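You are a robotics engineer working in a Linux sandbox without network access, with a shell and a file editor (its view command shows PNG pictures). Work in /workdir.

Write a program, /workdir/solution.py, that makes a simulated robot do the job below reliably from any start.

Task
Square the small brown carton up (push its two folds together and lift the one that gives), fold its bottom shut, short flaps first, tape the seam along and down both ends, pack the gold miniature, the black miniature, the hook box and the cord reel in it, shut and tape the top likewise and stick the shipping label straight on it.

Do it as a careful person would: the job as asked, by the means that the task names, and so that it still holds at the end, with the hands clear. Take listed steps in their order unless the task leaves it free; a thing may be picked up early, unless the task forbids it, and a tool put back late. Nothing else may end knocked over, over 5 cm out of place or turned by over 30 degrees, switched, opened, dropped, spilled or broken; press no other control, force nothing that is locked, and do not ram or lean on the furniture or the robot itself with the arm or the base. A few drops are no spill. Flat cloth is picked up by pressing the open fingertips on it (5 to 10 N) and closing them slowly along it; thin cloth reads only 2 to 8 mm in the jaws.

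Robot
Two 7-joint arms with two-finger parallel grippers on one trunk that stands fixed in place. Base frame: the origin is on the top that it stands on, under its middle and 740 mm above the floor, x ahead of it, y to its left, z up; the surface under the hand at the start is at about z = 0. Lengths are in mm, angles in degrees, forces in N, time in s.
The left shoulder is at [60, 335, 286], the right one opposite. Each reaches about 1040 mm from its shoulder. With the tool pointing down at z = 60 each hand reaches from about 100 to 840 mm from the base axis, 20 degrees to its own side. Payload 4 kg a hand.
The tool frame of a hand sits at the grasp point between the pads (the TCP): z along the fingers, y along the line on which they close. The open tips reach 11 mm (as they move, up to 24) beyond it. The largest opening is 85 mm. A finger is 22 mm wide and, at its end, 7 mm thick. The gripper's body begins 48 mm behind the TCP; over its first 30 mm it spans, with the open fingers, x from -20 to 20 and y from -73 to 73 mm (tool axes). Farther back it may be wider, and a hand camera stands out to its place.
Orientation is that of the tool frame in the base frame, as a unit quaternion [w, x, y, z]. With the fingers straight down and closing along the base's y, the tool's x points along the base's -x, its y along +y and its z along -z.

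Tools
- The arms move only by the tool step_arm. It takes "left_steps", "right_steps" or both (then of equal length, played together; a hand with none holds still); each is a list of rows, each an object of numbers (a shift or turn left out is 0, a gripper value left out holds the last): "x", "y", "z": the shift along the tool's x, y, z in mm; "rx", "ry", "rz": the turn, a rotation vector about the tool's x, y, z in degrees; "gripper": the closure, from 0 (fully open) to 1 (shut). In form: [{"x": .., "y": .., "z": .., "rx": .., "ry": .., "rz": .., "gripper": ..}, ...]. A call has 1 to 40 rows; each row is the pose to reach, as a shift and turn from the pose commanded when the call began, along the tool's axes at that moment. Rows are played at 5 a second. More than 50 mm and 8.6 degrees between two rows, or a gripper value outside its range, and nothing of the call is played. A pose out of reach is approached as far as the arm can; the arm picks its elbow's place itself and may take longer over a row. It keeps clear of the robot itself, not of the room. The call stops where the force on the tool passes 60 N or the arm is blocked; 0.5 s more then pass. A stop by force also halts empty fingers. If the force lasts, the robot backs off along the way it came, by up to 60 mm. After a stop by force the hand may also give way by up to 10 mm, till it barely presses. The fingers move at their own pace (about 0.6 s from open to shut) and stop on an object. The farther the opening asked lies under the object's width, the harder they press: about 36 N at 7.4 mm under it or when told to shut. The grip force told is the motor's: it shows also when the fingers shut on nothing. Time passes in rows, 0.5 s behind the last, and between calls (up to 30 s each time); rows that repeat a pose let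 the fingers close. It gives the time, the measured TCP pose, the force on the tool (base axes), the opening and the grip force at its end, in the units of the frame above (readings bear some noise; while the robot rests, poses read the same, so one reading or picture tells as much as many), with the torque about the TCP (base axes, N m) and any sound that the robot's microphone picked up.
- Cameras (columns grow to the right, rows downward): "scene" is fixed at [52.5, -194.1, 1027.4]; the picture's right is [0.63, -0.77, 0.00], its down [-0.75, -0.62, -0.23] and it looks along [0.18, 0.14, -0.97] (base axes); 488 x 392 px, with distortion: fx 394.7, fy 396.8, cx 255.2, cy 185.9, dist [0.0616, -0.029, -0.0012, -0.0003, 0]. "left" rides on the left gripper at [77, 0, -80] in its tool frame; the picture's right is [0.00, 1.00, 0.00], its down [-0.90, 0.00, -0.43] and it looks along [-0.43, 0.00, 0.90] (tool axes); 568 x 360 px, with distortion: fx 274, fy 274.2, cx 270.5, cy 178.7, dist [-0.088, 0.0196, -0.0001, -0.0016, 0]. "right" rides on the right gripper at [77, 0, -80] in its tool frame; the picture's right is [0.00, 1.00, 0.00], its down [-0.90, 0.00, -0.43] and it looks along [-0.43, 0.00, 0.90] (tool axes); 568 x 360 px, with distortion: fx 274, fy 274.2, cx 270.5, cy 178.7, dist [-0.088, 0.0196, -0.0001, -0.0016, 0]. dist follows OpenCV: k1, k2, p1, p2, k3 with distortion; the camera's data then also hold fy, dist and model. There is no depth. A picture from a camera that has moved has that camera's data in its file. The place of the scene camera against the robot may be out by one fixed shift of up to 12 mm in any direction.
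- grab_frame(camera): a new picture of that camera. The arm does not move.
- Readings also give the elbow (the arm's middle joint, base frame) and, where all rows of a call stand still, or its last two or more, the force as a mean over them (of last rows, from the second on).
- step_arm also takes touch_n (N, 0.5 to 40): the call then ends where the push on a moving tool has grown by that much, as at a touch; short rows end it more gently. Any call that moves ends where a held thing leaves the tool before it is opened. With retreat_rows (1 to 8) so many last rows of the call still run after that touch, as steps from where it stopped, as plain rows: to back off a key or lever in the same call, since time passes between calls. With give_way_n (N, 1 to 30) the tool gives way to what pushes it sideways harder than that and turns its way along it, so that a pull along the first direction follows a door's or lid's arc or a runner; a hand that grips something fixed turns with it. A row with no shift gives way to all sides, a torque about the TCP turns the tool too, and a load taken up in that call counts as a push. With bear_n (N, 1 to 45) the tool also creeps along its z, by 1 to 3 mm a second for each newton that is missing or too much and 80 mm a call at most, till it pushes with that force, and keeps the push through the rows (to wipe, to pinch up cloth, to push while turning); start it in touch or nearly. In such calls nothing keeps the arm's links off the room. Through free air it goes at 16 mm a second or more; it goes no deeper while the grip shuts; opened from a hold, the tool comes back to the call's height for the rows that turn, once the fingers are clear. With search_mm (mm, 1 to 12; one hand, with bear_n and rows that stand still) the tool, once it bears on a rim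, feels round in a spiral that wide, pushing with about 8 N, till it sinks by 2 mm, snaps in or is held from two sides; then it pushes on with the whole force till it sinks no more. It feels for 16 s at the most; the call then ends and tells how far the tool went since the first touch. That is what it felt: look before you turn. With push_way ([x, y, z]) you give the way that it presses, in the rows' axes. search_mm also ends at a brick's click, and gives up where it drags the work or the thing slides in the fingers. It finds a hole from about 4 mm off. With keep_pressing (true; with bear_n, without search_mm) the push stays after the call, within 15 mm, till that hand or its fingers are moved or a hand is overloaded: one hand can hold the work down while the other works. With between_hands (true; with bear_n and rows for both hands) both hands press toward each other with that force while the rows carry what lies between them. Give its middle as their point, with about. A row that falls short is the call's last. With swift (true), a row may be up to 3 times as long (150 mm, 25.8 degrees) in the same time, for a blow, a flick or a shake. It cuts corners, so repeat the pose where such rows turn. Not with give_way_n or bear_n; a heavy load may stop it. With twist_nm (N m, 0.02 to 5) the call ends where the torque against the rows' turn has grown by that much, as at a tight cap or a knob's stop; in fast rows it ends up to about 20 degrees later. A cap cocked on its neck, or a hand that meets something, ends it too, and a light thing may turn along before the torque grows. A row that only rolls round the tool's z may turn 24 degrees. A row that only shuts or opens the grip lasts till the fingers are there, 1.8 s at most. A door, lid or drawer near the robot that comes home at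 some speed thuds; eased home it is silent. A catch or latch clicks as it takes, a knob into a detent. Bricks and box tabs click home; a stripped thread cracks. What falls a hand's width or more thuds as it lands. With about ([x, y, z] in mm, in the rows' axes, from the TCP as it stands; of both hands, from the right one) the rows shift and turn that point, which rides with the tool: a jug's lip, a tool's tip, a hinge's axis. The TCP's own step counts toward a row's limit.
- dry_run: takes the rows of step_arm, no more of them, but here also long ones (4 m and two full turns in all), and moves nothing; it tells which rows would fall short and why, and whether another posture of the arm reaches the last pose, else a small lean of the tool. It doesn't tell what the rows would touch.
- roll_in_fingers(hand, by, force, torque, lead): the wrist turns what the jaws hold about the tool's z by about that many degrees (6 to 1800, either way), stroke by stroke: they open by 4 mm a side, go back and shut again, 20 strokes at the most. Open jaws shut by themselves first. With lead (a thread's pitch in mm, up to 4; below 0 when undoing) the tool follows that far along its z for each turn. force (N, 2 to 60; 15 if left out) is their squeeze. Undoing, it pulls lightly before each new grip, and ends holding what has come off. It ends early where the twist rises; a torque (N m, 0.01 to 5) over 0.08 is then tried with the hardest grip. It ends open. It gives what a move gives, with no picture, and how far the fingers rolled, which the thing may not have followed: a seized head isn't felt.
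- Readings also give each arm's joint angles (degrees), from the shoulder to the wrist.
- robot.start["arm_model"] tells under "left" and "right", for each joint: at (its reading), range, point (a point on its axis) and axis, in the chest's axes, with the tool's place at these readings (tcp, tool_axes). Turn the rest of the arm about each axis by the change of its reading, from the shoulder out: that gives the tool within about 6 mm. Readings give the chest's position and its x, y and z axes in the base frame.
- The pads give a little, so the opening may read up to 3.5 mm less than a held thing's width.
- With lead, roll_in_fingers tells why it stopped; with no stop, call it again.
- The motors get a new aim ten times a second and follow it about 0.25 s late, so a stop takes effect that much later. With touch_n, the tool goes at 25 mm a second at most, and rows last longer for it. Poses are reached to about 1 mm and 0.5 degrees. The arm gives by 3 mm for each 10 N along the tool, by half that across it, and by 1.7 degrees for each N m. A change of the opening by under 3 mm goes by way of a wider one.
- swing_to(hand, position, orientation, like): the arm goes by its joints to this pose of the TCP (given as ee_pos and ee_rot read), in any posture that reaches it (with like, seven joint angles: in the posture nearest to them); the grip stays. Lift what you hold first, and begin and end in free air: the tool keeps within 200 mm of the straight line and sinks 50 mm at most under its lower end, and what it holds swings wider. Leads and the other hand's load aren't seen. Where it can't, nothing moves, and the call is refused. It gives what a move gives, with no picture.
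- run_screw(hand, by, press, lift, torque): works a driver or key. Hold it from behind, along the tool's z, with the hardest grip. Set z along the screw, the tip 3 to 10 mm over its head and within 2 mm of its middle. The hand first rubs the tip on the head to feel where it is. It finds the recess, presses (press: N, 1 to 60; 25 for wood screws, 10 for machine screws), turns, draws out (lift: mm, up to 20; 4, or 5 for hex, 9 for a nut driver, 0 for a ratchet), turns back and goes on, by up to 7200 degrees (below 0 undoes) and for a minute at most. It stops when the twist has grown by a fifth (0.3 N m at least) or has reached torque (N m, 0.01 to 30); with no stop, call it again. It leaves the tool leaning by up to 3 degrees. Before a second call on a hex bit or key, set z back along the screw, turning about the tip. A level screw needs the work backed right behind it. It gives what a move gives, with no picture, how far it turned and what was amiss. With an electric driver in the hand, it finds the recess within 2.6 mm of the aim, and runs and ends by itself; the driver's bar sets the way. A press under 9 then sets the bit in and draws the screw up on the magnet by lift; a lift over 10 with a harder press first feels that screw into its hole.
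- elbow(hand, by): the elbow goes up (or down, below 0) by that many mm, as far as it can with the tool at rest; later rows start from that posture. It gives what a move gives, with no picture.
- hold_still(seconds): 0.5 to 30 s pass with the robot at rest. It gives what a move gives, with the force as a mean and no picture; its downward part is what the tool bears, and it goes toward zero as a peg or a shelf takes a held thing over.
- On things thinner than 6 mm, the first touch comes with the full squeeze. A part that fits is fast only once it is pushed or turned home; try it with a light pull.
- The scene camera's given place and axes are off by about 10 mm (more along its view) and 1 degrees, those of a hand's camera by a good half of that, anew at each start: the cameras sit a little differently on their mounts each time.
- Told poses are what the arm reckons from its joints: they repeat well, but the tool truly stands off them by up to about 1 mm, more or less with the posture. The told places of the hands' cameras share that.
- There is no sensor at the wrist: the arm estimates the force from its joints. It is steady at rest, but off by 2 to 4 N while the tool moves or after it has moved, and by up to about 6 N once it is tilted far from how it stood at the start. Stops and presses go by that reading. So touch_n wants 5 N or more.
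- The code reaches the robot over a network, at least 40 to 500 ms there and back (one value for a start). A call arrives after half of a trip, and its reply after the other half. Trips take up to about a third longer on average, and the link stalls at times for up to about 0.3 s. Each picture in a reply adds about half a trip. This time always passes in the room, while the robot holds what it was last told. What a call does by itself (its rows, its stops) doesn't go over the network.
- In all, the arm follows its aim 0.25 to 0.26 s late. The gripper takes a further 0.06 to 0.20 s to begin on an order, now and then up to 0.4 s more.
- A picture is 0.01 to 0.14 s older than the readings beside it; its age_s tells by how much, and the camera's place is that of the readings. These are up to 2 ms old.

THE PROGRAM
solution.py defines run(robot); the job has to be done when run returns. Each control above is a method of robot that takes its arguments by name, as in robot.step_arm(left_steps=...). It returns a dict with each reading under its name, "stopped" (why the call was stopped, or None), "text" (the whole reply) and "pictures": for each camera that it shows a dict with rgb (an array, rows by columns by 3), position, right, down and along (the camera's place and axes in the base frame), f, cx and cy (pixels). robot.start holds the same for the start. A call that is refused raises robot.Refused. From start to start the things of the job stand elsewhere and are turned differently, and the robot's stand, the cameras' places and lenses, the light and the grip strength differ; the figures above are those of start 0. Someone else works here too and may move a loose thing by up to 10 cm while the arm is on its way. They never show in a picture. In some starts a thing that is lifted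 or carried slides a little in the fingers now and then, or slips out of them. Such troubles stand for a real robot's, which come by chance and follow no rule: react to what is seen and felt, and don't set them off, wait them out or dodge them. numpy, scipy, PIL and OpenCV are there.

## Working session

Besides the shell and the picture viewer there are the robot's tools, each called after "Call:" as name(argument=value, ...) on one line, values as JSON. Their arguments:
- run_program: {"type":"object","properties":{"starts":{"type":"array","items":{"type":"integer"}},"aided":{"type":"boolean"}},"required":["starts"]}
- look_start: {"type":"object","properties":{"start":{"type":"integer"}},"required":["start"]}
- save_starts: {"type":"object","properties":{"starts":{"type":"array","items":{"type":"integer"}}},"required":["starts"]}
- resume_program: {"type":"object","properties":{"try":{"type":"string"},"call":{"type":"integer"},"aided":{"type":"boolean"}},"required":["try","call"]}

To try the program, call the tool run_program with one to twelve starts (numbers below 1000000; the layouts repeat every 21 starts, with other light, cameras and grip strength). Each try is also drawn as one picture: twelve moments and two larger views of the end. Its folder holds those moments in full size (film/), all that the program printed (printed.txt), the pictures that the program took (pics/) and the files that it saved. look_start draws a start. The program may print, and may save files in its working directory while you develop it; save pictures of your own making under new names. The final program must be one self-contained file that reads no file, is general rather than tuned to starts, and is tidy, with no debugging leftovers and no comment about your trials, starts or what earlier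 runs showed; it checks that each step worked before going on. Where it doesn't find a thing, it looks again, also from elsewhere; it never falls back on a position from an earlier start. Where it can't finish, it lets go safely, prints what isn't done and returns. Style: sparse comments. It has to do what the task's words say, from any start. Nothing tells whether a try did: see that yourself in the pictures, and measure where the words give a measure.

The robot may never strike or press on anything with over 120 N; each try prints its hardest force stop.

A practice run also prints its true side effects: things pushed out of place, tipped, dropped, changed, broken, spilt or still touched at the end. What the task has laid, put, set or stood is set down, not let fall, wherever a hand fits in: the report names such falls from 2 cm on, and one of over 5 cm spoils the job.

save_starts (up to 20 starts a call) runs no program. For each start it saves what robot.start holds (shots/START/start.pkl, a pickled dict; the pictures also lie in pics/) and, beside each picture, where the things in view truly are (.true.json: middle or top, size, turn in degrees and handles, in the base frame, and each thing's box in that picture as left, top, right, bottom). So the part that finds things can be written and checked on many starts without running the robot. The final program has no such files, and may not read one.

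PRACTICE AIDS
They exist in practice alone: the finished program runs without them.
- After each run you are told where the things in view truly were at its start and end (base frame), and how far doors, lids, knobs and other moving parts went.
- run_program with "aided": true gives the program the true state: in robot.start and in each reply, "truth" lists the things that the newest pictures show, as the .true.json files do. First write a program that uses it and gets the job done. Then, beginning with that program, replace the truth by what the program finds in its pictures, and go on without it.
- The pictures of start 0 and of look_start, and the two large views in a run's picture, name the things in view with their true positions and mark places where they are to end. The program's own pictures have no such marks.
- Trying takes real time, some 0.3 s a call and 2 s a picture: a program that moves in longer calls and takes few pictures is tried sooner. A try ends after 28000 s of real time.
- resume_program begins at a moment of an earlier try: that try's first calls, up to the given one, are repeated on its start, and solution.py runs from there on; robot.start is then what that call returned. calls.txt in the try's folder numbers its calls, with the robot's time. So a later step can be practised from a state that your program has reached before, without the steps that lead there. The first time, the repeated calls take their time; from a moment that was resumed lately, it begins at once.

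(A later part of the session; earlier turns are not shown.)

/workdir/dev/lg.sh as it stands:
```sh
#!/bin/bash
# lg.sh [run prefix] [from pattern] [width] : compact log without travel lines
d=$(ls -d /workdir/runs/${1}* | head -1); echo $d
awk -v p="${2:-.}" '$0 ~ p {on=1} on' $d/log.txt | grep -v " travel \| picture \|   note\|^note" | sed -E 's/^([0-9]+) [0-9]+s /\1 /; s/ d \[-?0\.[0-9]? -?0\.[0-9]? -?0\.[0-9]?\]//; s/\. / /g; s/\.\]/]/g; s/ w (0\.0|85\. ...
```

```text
truly, at the start (base frame, mm): small brown carton middle [169.0, -116.0, 2.0], turned -101.0 degrees; gold miniature middle [373.0, 191.0, 51.0], turned -75.0 degrees; small brown carton inside top [126.0, -108.0, 99.0], turned -101.0 degrees; black miniature middle [310.0, 175.0, 51.0], turned -75.0 degrees; hook box middle [167.0, 138.0, 24.0], turned -75.0 degrees; cord reel middle [243.0, 158.0, 30.0], turned -75.0 degrees; shipping label middle [338.0, -343.0, 75.0], turned -92.0 degrees; carton leaflet middle [564.0, -176.0, 133.0], turned -87.0 degrees; label feeder middle [364.0, -344.0, 38.0], turned -92.0 degrees; order board middle [266.0, 164.0, 6.0], turned -75.0 degrees; blue team shirt middle [654.0, 221.0, 31.0], its own corners (two of the hem, then the upper outer ends) [[686.0, 232.0, 9.0], [660.0, 239.0, 1.0], [596.0, 307.0, 1.0], [681.0, 121.0, 2.0]], the middle of its top edge [610.0, 204.0, 2.0], 21% lying open; small brown carton back top flap middle [231.0, -321.0, 12.0], turned to 0.0 degrees (shut 90.0, open 0.0); small brown carton front top flap middle [266.0, -135.0, 2.0], turned to 0.0 degrees (shut 90.0, open 0.0); small brown carton left top flap middle [265.0, -119.0, 9.0], turned to 0.0 degrees (shut 90.0, open 0.0)
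truly, at the end (base frame, mm): small brown carton middle [245.0, -106.0, 52.0], turned 104.0 degrees; gold miniature middle [373.0, 192.0, 51.0], turned -76.0 degrees; small brown carton inside top [339.0, -84.0, 8.0], turned 104.0 degrees; black miniature middle [310.0, 175.0, 51.0], turned -76.0 degrees; hook box middle [167.0, 138.0, 24.0], turned -76.0 degrees; cord reel middle [243.0, 158.0, 30.0], turned -76.0 degrees; shipping label middle [338.0, -343.0, 75.0], turned -92.0 degrees; small brown carton front top flap middle [246.0, -106.0, 151.0], turned to 1.2 degrees (shut 90.0, open 0.0); small brown carton back top flap middle [431.0, -54.0, 151.0], turned to 0.2 degrees (shut 90.0, open 0.0); small brown carton right top flap middle [311.0, 27.0, 147.0], turned to 1.3 degrees (shut 90.0, open 0.0); small brown carton left top flap middle [364.0, -188.0, 147.0], turned to 1.4 degrees (shut 90.0, open 0.0); small brown carton back wall middle [431.0, -54.0, 52.0], turned to 92.0 degrees (shut 90.0, open 0.0); small brown carton right wall middle [311.0, 28.0, 52.0], turned to 88.0 degrees (shut 90.0, open 0.0); small brown carton left wall middle [365.0, -189.0, 52.0], turned to 88.0 degrees (shut 90.0, open 0.0); small brown carton back bottom flap middle [384.0, -66.0, 2.0], turned to 90.1 degrees (shut 90.0, open 0.0); small brown carton right bottom flap middle [324.0, -18.0, 6.0], turned to 89.9 degrees (shut 90.0, open 0.0)
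truly, parts that move: small brown carton back top flap turns from 90 (shut) to 0 (open) degrees: 0 at the start, -0.6 to 3.5 on the way, 0.2 at the end; small brown carton front top flap turns from 90 (shut) to 0 (open) degrees: 0 at the start, -0.1 to 8.8 on the way, 1.2 at the end; small brown carton left top flap turns from 90 (shut) to 0 (open) degrees: 0 at the start, 0 to 2.4 on the way, 1.4 at the end; small brown carton back wall turns from 90 (shut) to 0 (open) degrees: 178 at the start, 45.8 to 178 on the way, 92 at the end; small brown carton back bottom flap turns from 90 (shut) to 0 (open) degrees: 0 at the start, -0.1 to 90.2 on the way, 90.1 at the end; small brown carton left wall turns from 90 (shut) to 0 (open) degrees: 2 at the start, 2 to 134.2 on the way, 88 at the end; small brown carton left bottom flap turns from 90 (shut) to 0 (open) degrees: 0 at the start, 0 to 94.6 on the way, 89.9 at the end; small brown carton front bottom flap turns from 90 (shut) to 0 (open) degrees: 0 at the start, -4.2 to 90.2 on the way, 90.1 at the end
TROUBLE the carton's flaps weren't caught

start 8: the program ran to its end; ended at 1030 s after 387 calls; force stops 0; side effects: none; picture: runs/063_start8/film.png
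truly, at the start (base frame, mm): gold miniature middle [143.0, 219.0, 51.0], turned 89.0 degrees; small brown carton inside top [70.0, -71.0, 99.0], turned -90.0 degrees; black miniature middle [208.0, 217.0, 51.0], turned 89.0 degrees; hook box middle [356.0, 213.0, 24.0], turned 89.0 degrees; cord reel middle [277.0, 215.0, 30.0], turned 89.0 degrees; shipping label middle [339.0, -346.0, 75.0], turned -90.0 degrees; carton leaflet middle [540.0, -166.0, 133.0], turned -90.0 degrees; label feeder middle [365.0, -346.0, 38.0], turned -90.0 degrees; small brown carton front top flap middle [214.0, -71.0, 2.0], turned to 0.0 degrees (shut 90.0, open 0.0); small brown carton left top flap middle [210.0, -56.0, 9.0], turned to 0.0 degrees (shut 90.0, open 0.0); small brown carton back top flap middle [214.0, -261.0, 12.0], turned to 0.0 degrees (shut 90.0, open 0.0); order board middle [253.0, 216.0, 6.0], turned 89.0 degrees; blue team shirt middle [654.0, 221.0, 31.0], its own corners (two of the hem, then the upper outer ends) [[686.0, 232.0, 9.0], [660.0, 239.0, 1.0], [596.0, 307.0, 1.0], [681.0, 121.0, 2.0]], the middle of its top edge [610.0, 204.0, 2.0], 21% lying open; small brown carton left wall middle [115.0, -56.0, 9.0], turned to 2.0 degrees (shut 90.0, open 0.0); small brown carton back wall middle [115.0, -261.0, 12.0], turned to 178.0 degrees (shut 90.0, open 0.0)
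truly, at the end (base frame, mm): small brown carton middle [147.0, -95.0, 52.0], turned 88.0 degrees; shipping label middle [195.0, -96.0, 105.0], turned 178.0 degrees; small brown carton left top flap middle [240.0, -158.0, 99.0], turned to 89.8 degrees (shut 90.0, open 0.0); small brown carton left wall middle [240.0, -207.0, 52.0], turned to 88.0 degrees (shut 90.0, open 0.0); small brown carton back top flap middle [292.0, -93.0, 103.0], turned to 90.0 degrees (shut 90.0, open 0.0); small brown carton front top flap middle [195.0, -96.0, 103.0], turned to 90.1 degrees (shut 90.0, open 0.0); label feeder middle [365.0, -346.0, 38.0], turned -90.0 degrees; small brown carton back wall middle [341.0, -95.0, 52.0], turned to 92.0 degrees (shut 90.0, open 0.0); small brown carton right top flap middle [247.0, -31.0, 99.0], turned to 89.8 degrees (shut 90.0, open 0.0); carton leaflet middle [540.0, -166.0, 133.0], turned -90.0 degrees; red tape gun middle [133.0, -481.0, 29.0], turned 5.0 degrees; small brown carton right wall middle [248.0, 17.0, 52.0], turned to 88.0 degrees (shut 90.0, open 0.0); order board middle [253.0, 216.0, 6.0], turned 89.0 degrees
truly, parts that move: small brown carton front top flap turns from 90 (shut) to 0 (open) degrees: 0 at the start, -0.3 to 90.3 on the way, 90.1 at the end; small brown carton left top flap turns from 90 (shut) to 0 (open) degrees: 0 at the start, 0 to 93 on the way, 89.8 at the end; small brown carton back top flap turns from 90 (shut) to 0 (open) degrees: 0 at the start, -6.2 to 90.2 on the way, 90 at the end; small brown carton left wall turns from 90 (shut) to 0 (open) degrees: 2 at the start, 2 to 132.7 on the way, 88 at the end; small brown carton back wall turns from 90 (shut) to 0 (open) degrees: 178 at the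 start, 47.3 to 178 on the way, 92 at the end; small brown carton back bottom flap turns from 90 (shut) to 0 (open) degrees: 0 at the start, -1.1 to 90.2 on the way, 90 at the end; small brown carton right top flap turns from 90 (shut) to 0 (open) degrees: -0 at the start, -0 to 93.5 on the way, 89.8 at the end; small brown carton right wall turns from 90 (shut) to 0 (open) degrees: 2 at the start, 2 to 132.7 on the way, 88 at the end

start 10: the program ran to its end; ended at 1048 s after 373 calls; force stops 0; side effects: none; picture: runs/063_start10/film.png
truly, at the start (base frame, mm): gold miniature middle [278.0, 171.0, 51.0], turned -77.0 degrees; small brown carton inside top [78.0, -126.0, 99.0], turned -94.0 degrees; black miniature middle [215.0, 157.0, 51.0], turned -77.0 degrees; hook box middle [71.0, 124.0, 24.0], turned -77.0 degrees; cord reel middle [148.0, 142.0, 30.0], turned -77.0 degrees; shipping label middle [321.0, -366.0, 75.0], turned -83.0 degrees; label feeder middle [347.0, -363.0, 38.0], turned -83.0 degrees; carton leaflet middle [568.0, -243.0, 133.0], turned -90.0 degrees; small brown carton back top flap middle [206.0, -326.0, 12.0], turned to 0.0 degrees (shut 90.0, open 0.0); small brown carton front top flap middle [221.0, -137.0, 2.0], turned to 0.0 degrees (shut 90.0, open 0.0); small brown carton left top flap middle [218.0, -122.0, 9.0], turned to 0.0 degrees (shut 90.0, open 0.0); blue team shirt middle [654.0, 170.0, 31.0], its own corners (two of the hem, then the upper outer ends) [[686.0, 182.0, 9.0], [660.0, 188.0, 1.0], [596.0, 257.0, 1.0], [681.0, 71.0, 2.0]], the middle of its top edge [610.0, 154.0, 2.0], 21% lying open; small brown carton back wall middle [108.0, -319.0, 12.0], turned to 178.0 degrees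 (shut 90.0, open 0.0); red tape gun middle [200.0, -533.0, 29.0], turned 1.0 degrees; small brown carton left wall middle [124.0, -114.0, 9.0], turned to 2.0 degrees (shut 90.0, open 0.0)
truly, at the end (base frame, mm): small brown carton middle [133.0, -106.0, 52.0], turned 90.0 degrees; shipping label middle [321.0, -366.0, 75.0], turned -83.0 degrees; label feeder middle [347.0, -363.0, 38.0], turned -83.0 degrees; small brown carton left wall middle [230.0, -215.0, 52.0], turned to 88.0 degrees (shut 90.0, open 0.0); small brown carton left top flap middle [228.0, -167.0, 99.0], turned to 90.0 degrees (shut 90.0, open 0.0); red tape gun middle [202.0, -533.0, 29.0], turned 1.0 degrees; small brown carton back top flap middle [279.0, -100.0, 103.0], turned to 90.2 degrees (shut 90.0, open 0.0); small brown carton front top flap middle [181.0, -106.0, 103.0], turned to 90.2 degrees (shut 90.0, open 0.0); small brown carton back wall middle [327.0, -100.0, 52.0], turned to 92.0 degrees (shut 90.0, open 0.0); small brown carton right top flap middle [232.0, -40.0, 99.0], turned to 90.0 degrees (shut 90.0, open 0.0); carton leaflet middle [568.0, -243.0, 133.0], turned -90.0 degrees; small brown carton right wall middle [230.0, 9.0, 52.0], turned to 88.0 degrees (shut 90.0, open 0.0)
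truly, parts that move: small brown carton back top flap turns from 90 (shut) to 0 (open) degrees: 0 at the start, -4.6 to 90.2 on the way, 90.2 at the end; small brown carton front top flap turns from 90 (shut) to 0 (open) degrees: 0 at the start, -0.6 to 90.3 on the way, 90.2 at the end; small brown carton left top flap turns from 90 (shut) to 0 (open) degrees: 0 at the start, 0 to 93.8 on the way, 90 at the end; small brown carton back wall turns from 90 (shut) to 0 (open) degrees: 178 at the start, 45.8 to 178 on the way, 92 at the end; small brown carton left wall turns from 90 (shut) to 0 (open) degrees: 2 at the start, 2 to 134.2 on the way, 88 at the end; small brown carton back bottom flap turns from 90 (shut) to 0 (open) degrees: 0 at the start, -0.9 to 90.2 on the way, 90 at the end; small brown carton left bottom flap turns from 90 (shut) to 0 (open) degrees: 0 at the start, 0 to 94.1 on the way, 89.8 at the end; small brown carton front bottom flap turns from 90 (shut) to 0 (open) degrees: 0 at the start, -4.3 to 90.2 on the way, 90 at the end
TROUBLE the left hand fell short

start 11: the program ran to its end; ended at 246 s after 85 calls; force stops 0; side effects: none; picture: runs/063_start11/film.png
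truly, at the start (base frame, mm): gold miniature middle [305.0, 86.0, 51.0], turned 172.0 degrees; small brown carton inside top [111.0, -27.0, 99.0], turned -96.0 degrees; black miniature middle [314.0, 151.0, 51.0], turned 172.0 degrees; hook box middle [334.0, 297.0, 24.0], turned 172.0 degrees; cord reel middle [323.0, 219.0, 30.0], turned 172.0 degrees; shipping label middle [329.0, -326.0, 75.0], turned -84.0 degrees; carton leaflet middle [536.0, -96.0, 133.0], turned -90.0 degrees; blue team shirt middle [654.0, 221.0, 31.0], its own corners (two of the hem, then the upper outer ends) [[686.0, 232.0, 9.0], [660.0, 239.0, 1.0], [596.0, 307.0, 1.0], [681.0, 121.0, 2.0]], the middle of its top edge [610.0, 204.0, 2.0], 21% lying open; label feeder middle [355.0, -323.0, 38.0], turned -84.0 degrees; order board middle [320.0, 195.0, 6.0], turned 172.0 degrees; small brown carton left top flap middle [251.0, -27.0, 9.0], turned to 0.0 degrees (shut 90.0, open 0.0); small brown carton front top flap middle [254.0, -42.0, 2.0], turned to 0.0 degrees (shut 90.0, open 0.0); small brown carton back top flap middle [233.0, -231.0, 12.0], turned to 0.0 degrees (shut 90.0, open 0.0); small brown carton left wall middle [157.0, -16.0, 9.0], turned to 2.0 degrees (shut 90.0, open 0.0)
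truly, at the end (base frame, mm): gold miniature middle [305.0, 86.0, 51.0], turned 172.0 degrees; small brown carton inside top [125.0, -47.0, 99.0], turned -99.0 degrees; black miniature middle [314.0, 151.0, 51.0], turned 172.0 degrees; hook box middle [334.0, 297.0, 24.0], turned 172.0 degrees; cord reel middle [323.0, 219.0, 30.0], turned 172.0 degrees; shipping label middle [329.0, -326.0, 75.0], turned -84.0 degrees; label feeder middle [355.0, -323.0, 38.0], turned -84.0 degrees; small brown carton back top flap middle [238.0, -257.0, 12.0], turned to 0.0 degrees (shut 90.0, open 0.0); small brown carton left top flap middle [265.0, -53.0, 9.0], turned to 0.0 degrees (shut 90.0, open 0.0); small brown carton left wall middle [171.0, -39.0, 9.0], turned to 2.0 degrees (shut 90.0, open 0.0); small brown carton front top flap middle [266.0, -69.0, 2.0], turned to 0.1 degrees (shut 90.0, open 0.0); small brown carton back wall middle [140.0, -242.0, 12.0], turned to 178.0 degrees (shut 90.0, open 0.0); small brown carton left bottom flap middle [77.0, -25.0, 9.0], turned to 0.0 degrees (shut 90.0, open 0.0); small brown carton front bottom flap middle [71.0, -39.0, 2.0], turned to 0.0 degrees (shut 90.0, open 0.0); small brown carton back bottom flap middle [42.0, -227.0, 12.0], turned to 0.0 degrees (shut 90.0, open 0.0); red tape gun middle [143.0, -492.0, 29.0], turned -6.0 degrees
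truly, parts that move: small brown carton left top flap turns from 90 (shut) to 0 (open) degrees: 0 at the start, 0 to 0 on the way, 0 at the end; small brown carton front top flap turns from 90 (shut) to 0 (open) degrees: 0 at the start, 0 to 0.1 on the way, 0.1 at the end; small brown carton back top flap turns from 90 (shut) to 0 (open) degrees: 0 at the start, 0 to 0 on the way, 0 at the end; small brown carton left wall turns from 90 (shut) to 0 (open) degrees: 2 at the start, 2 to 2 on the way, 2 at the end; small brown carton back wall turns from 90 (shut) to 0 (open) degrees: 178 at the start, 178 to 178 on the way, 178 at the end; small brown carton left bottom flap turns from 90 (shut) to 0 (open) degrees: 0 at the start, 0 to 0 on the way, 0 at the end; small brown carton front bottom flap turns from 90 (shut) to 0 (open) degrees: 0 at the start, 0 to 0 on the way, 0 at the end; small brown carton back bottom flap turns from 90 (shut) to 0 (open) degrees: 0 at the start, 0 to 0 on the way, 0 at the end
TROUBLE the carton's fold didn't rise

start 14: the program ran to its end; ended at 141 s after 49 calls; force stops 0; side effects: none; picture: runs/063_start14/film.png
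truly, at the start (base frame, mm): gold miniature middle [329.0, 177.0, 51.0], turned -95.0 degrees; small brown carton inside top [114.0, -38.0, 99.0], turned -104.0 degrees; black miniature middle [264.0, 183.0, 51.0], turned -95.0 degrees; hook box middle [117.0, 196.0, 24.0], turned -95.0 degrees; cord reel middle [195.0, 189.0, 30.0], turned -95.0 degrees; shipping label middle [320.0, -266.0, 75.0], turned -93.0 degrees; carton leaflet middle [570.0, -52.0, 133.0], turned -90.0 degrees; label feeder middle [346.0, -267.0, 38.0], turned -93.0 degrees; small brown carton left top flap middle [253.0, -56.0, 9.0], turned to 0.0 degrees (shut 90.0, open 0.0); small brown carton front top flap middle [253.0, -72.0, 2.0], turned to 0.0 degrees (shut 90.0, open 0.0); order board middle [219.0, 187.0, 6.0], turned -95.0 degrees; blue team shirt middle [654.0, 270.0, 31.0], its own corners (two of the hem, then the upper outer ends) [[686.0, 282.0, 9.0], [660.0, 288.0, 1.0], [596.0, 357.0, 1.0], [681.0, 171.0, 2.0]], the middle of its top edge [610.0, 254.0, 2.0], 21% lying open; small brown carton back top flap middle [208.0, -256.0, 12.0], turned to 0.0 degrees (shut 90.0, open 0.0); small brown carton left wall middle [161.0, -34.0, 9.0], turned to 2.0 degrees (shut 90.0, open 0.0)
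truly, at the end (base frame, mm): gold miniature middle [329.0, 177.0, 51.0], turned -95.0 degrees; small brown carton inside top [113.0, -29.0, 99.0], turned -100.0 degrees; black miniature middle [264.0, 183.0, 51.0], turned -95.0 degrees; hook box middle [117.0, 196.0, 24.0], turned -95.0 degrees; cord reel middle [195.0, 189.0, 30.0], turned -95.0 degrees; shipping label middle [320.0, -266.0, 75.0], turned -93.0 degrees; small brown carton left wall middle [159.0, -22.0, 9.0], turned to 2.0 degrees (shut 90.0, open 0.0); small brown carton left top flap middle [253.0, -38.0, 9.0], turned to 0.0 degrees (shut 90.0, open 0.0); small brown carton front top flap middle [254.0, -53.0, 2.0], turned to 0.1 degrees (shut 90.0, open 0.0); order board middle [219.0, 187.0, 6.0], turned -95.0 degrees; red tape gun middle [203.0, -459.0, 29.0], turned 2.0 degrees; small brown carton right top flap middle [215.0, -255.0, 5.0], turned to -0.0 degrees (shut 90.0, open 0.0); small brown carton back top flap middle [221.0, -240.0, 12.0], turned to 0.0 degrees (shut 90.0, open 0.0); small brown carton right wall middle [121.0, -239.0, 5.0], turned to 2.0 degrees (shut 90.0, open 0.0); small brown carton left bottom flap middle [66.0, -5.0, 9.0], turned to 0.0 degrees (shut 90.0, open 0.0); small brown carton back wall middle [124.0, -224.0, 12.0], turned to 178.0 degrees (shut 90.0, open 0.0)
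truly, parts that move: small brown carton left top flap turns from 90 (shut) to 0 (open) degrees: 0 at the start, 0 to 0 on the way, 0 at the end; small brown carton front top flap turns from 90 (shut) to 0 (open) degrees: 0 at the start, 0 to 0.1 on the way, 0.1 at the end; small brown carton back top flap turns from 90 (shut) to 0 (open) degrees: 0 at the start, 0 to 0 on the way, 0 at the end; small brown carton left wall turns from 90 (shut) to 0 (open) degrees: 2 at the start, 2 to 2 on the way, 2 at the end; small brown carton back wall turns from 90 (shut) to 0 (open) degrees: 178 at the start, 178 to 178 on the way, 178 at the end; small brown carton left bottom flap turns from 90 (shut) to 0 (open) degrees: 0 at the start, 0 to 0 on the way, 0 at the end; small brown carton front bottom flap turns from 90 (shut) to 0 (open) degrees: 0 at the start, 0 to 0 on the way, 0 at the end; small brown carton right top flap turns from 90 (shut) to 0 (open) degrees: -0 at the start, -0 to -0 on the way, -0 at the end
TROUBLE the right arm found no way

start 15: the program ran to its end; ended at 1113 s after 389 calls; force stops 0; side effects: none; picture: runs/063_start15/film.png
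truly, at the start (base frame, mm): gold miniature middle [202.0, 111.0, 51.0], turned 152.0 degrees; small brown carton inside top [106.0, -86.0, 99.0], turned -107.0 degrees; black miniature middle [232.0, 168.0, 51.0], turned 152.0 degrees; hook box middle [301.0, 300.0, 24.0], turned 152.0 degrees; cord reel middle [264.0, 229.0, 30.0], turned 152.0 degrees; shipping label middle [329.0, -327.0, 75.0], turned -88.0 degrees; carton leaflet middle [563.0, -140.0, 133.0], turned -99.0 degrees; order board middle [253.0, 208.0, 6.0], turned 152.0 degrees; label feeder middle [355.0, -326.0, 38.0], turned -88.0 degrees; blue team shirt middle [654.0, 221.0, 31.0], its own corners (two of the hem, then the upper outer ends) [[686.0, 232.0, 9.0], [660.0, 239.0, 1.0], [596.0, 307.0, 1.0], [681.0, 121.0, 2.0]], the middle of its top edge [610.0, 204.0, 2.0], 21% lying open; small brown carton left top flap middle [244.0, -112.0, 9.0], turned to 0.0 degrees (shut 90.0, open 0.0); small brown carton front top flap middle [244.0, -127.0, 2.0], turned to 0.0 degrees (shut 90.0, open 0.0); small brown carton back top flap middle [190.0, -309.0, 12.0], turned to 0.0 degrees (shut 90.0, open 0.0)
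truly, at the end (base frame, mm): small brown carton middle [144.0, -94.0, 52.0], turned 88.0 degrees; shipping label middle [194.0, -96.0, 105.0], turned 178.0 degrees; small brown carton left top flap middle [237.0, -158.0, 99.0], turned to 89.8 degrees (shut 90.0, open 0.0); small brown carton left wall middle [237.0, -206.0, 52.0], turned to 88.0 degrees (shut 90.0, open 0.0); small brown carton back top flap middle [289.0, -93.0, 103.0], turned to 90.0 degrees (shut 90.0, open 0.0); small brown carton front top flap middle [192.0, -96.0, 103.0], turned to 90.1 degrees (shut 90.0, open 0.0); label feeder middle [355.0, -326.0, 38.0], turned -88.0 degrees; small brown carton back wall middle [338.0, -94.0, 52.0], turned to 92.0 degrees (shut 90.0, open 0.0); small brown carton right top flap middle [245.0, -31.0, 99.0], turned to 89.8 degrees (shut 90.0, open 0.0); red tape gun middle [167.0, -490.0, 29.0], turned 7.0 degrees; carton leaflet middle [563.0, -140.0, 133.0], turned -99.0 degrees; small brown carton right wall middle [245.0, 18.0, 52.0], turned to 88.0 degrees (shut 90.0, open 0.0); order board middle [253.0, 208.0, 6.0], turned 152.0 degrees
truly, parts that move: small brown carton left top flap turns from 90 (shut) to 0 (open) degrees: 0 at the start, 0 to 93.3 on the way, 89.8 at the end; small brown carton front top flap turns from 90 (shut) to 0 (open) degrees: 0 at the start, 0 to 90.2 on the way, 90.1 at the end; small brown carton back top flap turns from 90 (shut) to 0 (open) degrees: 0 at the start, -5.3 to 90.2 on the way, 90 at the end; small brown carton back wall turns from 90 (shut) to 0 (open) degrees: 178 at the start, 46.3 to 178 on the way, 92 at the end; small brown carton left wall turns from 90 (shut) to 0 (open) degrees: 2 at the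 start, 2 to 133.7 on the way, 88 at the end; small brown carton left bottom flap turns from 90 (shut) to 0 (open) degrees: 0 at the start, 0 to 93.7 on the way, 89.8 at the end; small brown carton front bottom flap turns from 90 (shut) to 0 (open) degrees: 0 at the start, -5.2 to 90.2 on the way, 90 at the end; small brown carton back bottom flap turns from 90 (shut) to 0 (open) degrees: 0 at the start, 0 to 90.2 on the way, 90 at the end
```

```bash
cd /workdir; for s in 21 3 4 14; do echo "-- $s"; grep "plan_rise\|REFUSED\|hover_over_flat.*travel r\|TROUBLE\|find_flat" runs/063_start$s/log.txt | tail -9 | cut -c1-250 | uniq -c -f2; done
```

```text
-- 21
      1 = find_flat [155.7 -141.9 0.] -14.5 [293. 406. 12.] q [0.7]
      1 = plan_rise [155.7 -141.9 -14.5] [204.7 -118.7 -16.5] 7.9
      5 67 REFUSED swing_to it found no way there; nothing moved
      1 76 177s hover_over_flat:1166 travel r [149 -372 225] d [0.1 -0.3 -0.2] F [-1 2 0] w 85.1 q [-16 10 4 127 2 80 -86]
      1 TROUBLE the right arm found no way
-- 3
      1 = find_flat [138.3 -181.6 0.] -24.2 [293. 406. 12.] q [0.7]
      1 = plan_rise [138.3 -181.6 -24.2] [181.5 -160.7 -20.9] 5.1
      5 66 REFUSED swing_to it found no way there; nothing moved
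      1 74 171s hover_over_flat:1166 travel r [198 -402 120] d [0.2 0.1 -0.1] F [0 0 -2] w 85.1 q [-39 30 -6 125 -1 62 -84]
      1 TROUBLE the right arm found no way
-- 4
      1 = find_flat [158.9 -150.7 0.] -9.1 [293. 406. 12.] q [0.76]
      1 = plan_rise [158.9 -150.7 -9.1] [234.8 -161.7 -11.7] 8.4
      5 54 REFUSED swing_to it found no way there; nothing moved
      1 63 143s hover_over_flat:1166 travel r [152 -377 224] d [0. -0.3 -0.3] F [-1 2 -1] w 85.2 q [-14 12 2 126 4 81 -85]
      1 TROUBLE the right arm found no way
-- 14
      1 = find_flat [140.5 -131.9 0.] -9.5 [293. 406. 12.] q [0.69]
      1 = plan_rise [140.5 -131.9 -9.5] [251.2 -114.8 -13.6] 2.9
      5 43 REFUSED swing_to it found no way there; nothing moved
      1 48 138s hover_over_flat:1166 travel r [175 -341 186] d [-0.1 -0.1 -0.3] F [1 1 1] w 85.2 q [-14 12 -1 131 -3 69 -62]
      1 TROUBLE the right arm found no way
```

```bash
cd /workdir; bash dev/lg.sh 063_start7 "== 4" 150 | head -50; tail -8 runs/063_start10/log.txt | cut -c1-220
```

```text
/workdir/runs/063_start7
== 4 turn it over
174 set_aslant:1464 l [258 68 251]
174 set_aslant:1464 r [255 -249 251]
175 set_aslant:1465 l [258 64 166]
175 set_aslant:1465 r [254 -246 166]
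176 set_aslant:1466 l [258 45 167]
176 set_aslant:1466 r [255 -226 166]
177 set_aslant:1467 l [258 42 167] d [0.4 3.2 0.3] F [1 10 4]
177 set_aslant:1467 r [255 -223 167] d [0.4 -2.9 0.6] F [0 -9 0]
T W=88 body[347,-94,147]/90/90
178 set_aslant:1469 l [234 29 167] d [-1.6 2.4 1.2] F [-3 8 5]
178 set_aslant:1469 r [304 -226 167] d [1.8 -3 1.6] F [2 -7 3]
T W=88 body[356,-77,146]/106/90
179 set_aslant:1470 l [231 46 165]
179 set_aslant:1470 r [307 -241 165]
T W=88 body[356,-77,147]/106/90
180 set_aslant:1471 l [228 55 252]
180 set_aslant:1471 r [310 -251 251]
183 turn_over:1489 l [230 56 238]
183 turn_over:1489 r [302 -250 237]
184 turn_over:1490 l [230 56 128]
184 turn_over:1490 r [302 -249 127]
T W=88 body[356,-77,147]/106/90 order board[266,164,6]/-76/0
185 turn_over:1491 l [236 32 129]
185 turn_over:1491 r [296 -227 127]
T W=88 body[356,-77,147]/106/90
186 turn_over:1492 l [236 29 129] d [-1.5 2.5 0.6] F [-3 7 1]
186 turn_over:1492 r [296 -224 127] d [1.9 -2.9 0] F [2 -4 -1]
T W=88 body[356,-76,147]/106/90
188 turn_over:1497 l [238 29 113] d [1.4 2.5 1.9] F [-1 10 5]
188 turn_over:1497 r [296 -224 97] d [1.5 -3.6 1.1] F [1 -6 3] w 86.5
T W=88 body[215,-116,40]/104/50
189 turn_over:1499 l [239 29 104] d [1.5 2.2 2.1] F [0 10 6]
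189 turn_over:1499 r [296 -224 88] d [1.9 -3.1 1.3] F [3 -8 4] w 86.8
T W=88 body[215,-116,41]/104/52
190 STOP stopped in row 3 (right hand): the held thing left the tool; the commanded pose is now the measured one ('l', [235.9, 32.4, 102.3], [-0.6, 1.
191 turn_over:1501 l [232 45 103]
191 turn_over:1501 r [300 -240 88]
T W=88 body[245,-106,52]/104/90
191 turn_over:1501 l [232 45 103]
191 turn_over:1501 r [300 -240 88]
192 turn_over:1502 l [231 46 273] d [-0.9 1 0.2]
192 turn_over:1502 r [310 -278 133]
199 carry:1277 l [354 -75 253] w 68.3
199 carry:1277 r [170 -124 253] w 68.3
200 carry:1278 l [353 -75 188] w 68.3
200 carry:1278 r [171 -125 188] w 68.3
201 carry:1279 l [354 -75 188]
201 carry:1279 r [171 -125 188]
366 1029s peel_label:1622 travel r [380 -560 331] d [-0.1 -0.5 0.6] F [-2 0 -1] w 85.3 q [-33 12 4 89 -1 80 37]
369 1043s peel_label:1623 travel l [262 -286 210] d [0.3 0.5 0.2] F [0 1 -1] w 85.3 q [87 34 2 108 -72 -31 96]
370 SHORT left hand out of reach, approached as far as the arm can: row 5 (row 5: the arm would meet the other arm; short by 6.0 mm and 0.0 degrees)
371 SHORT left hand out of reach, approached as far as the arm can: row 1 (row 1: the arm would meet the robot's body; short by 7.0 mm and 0.0 degrees)
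372 SHORT left hand out of reach, approached as far as the arm can: row 1 (row 1: the arm would meet the robot's body; short by 23.0 mm and 0.0 degrees)
372 1047s peel_label:1624 l [256 -349 109] d [0. 0. 0.] F [1 1 -2] w 29.6
T W=88 bB=90 bT=90 body[133,-106,52]/90/90 fT=90 in[230,-106,8]/90 lB=90 lT=90
TROUBLE the left hand fell short
```

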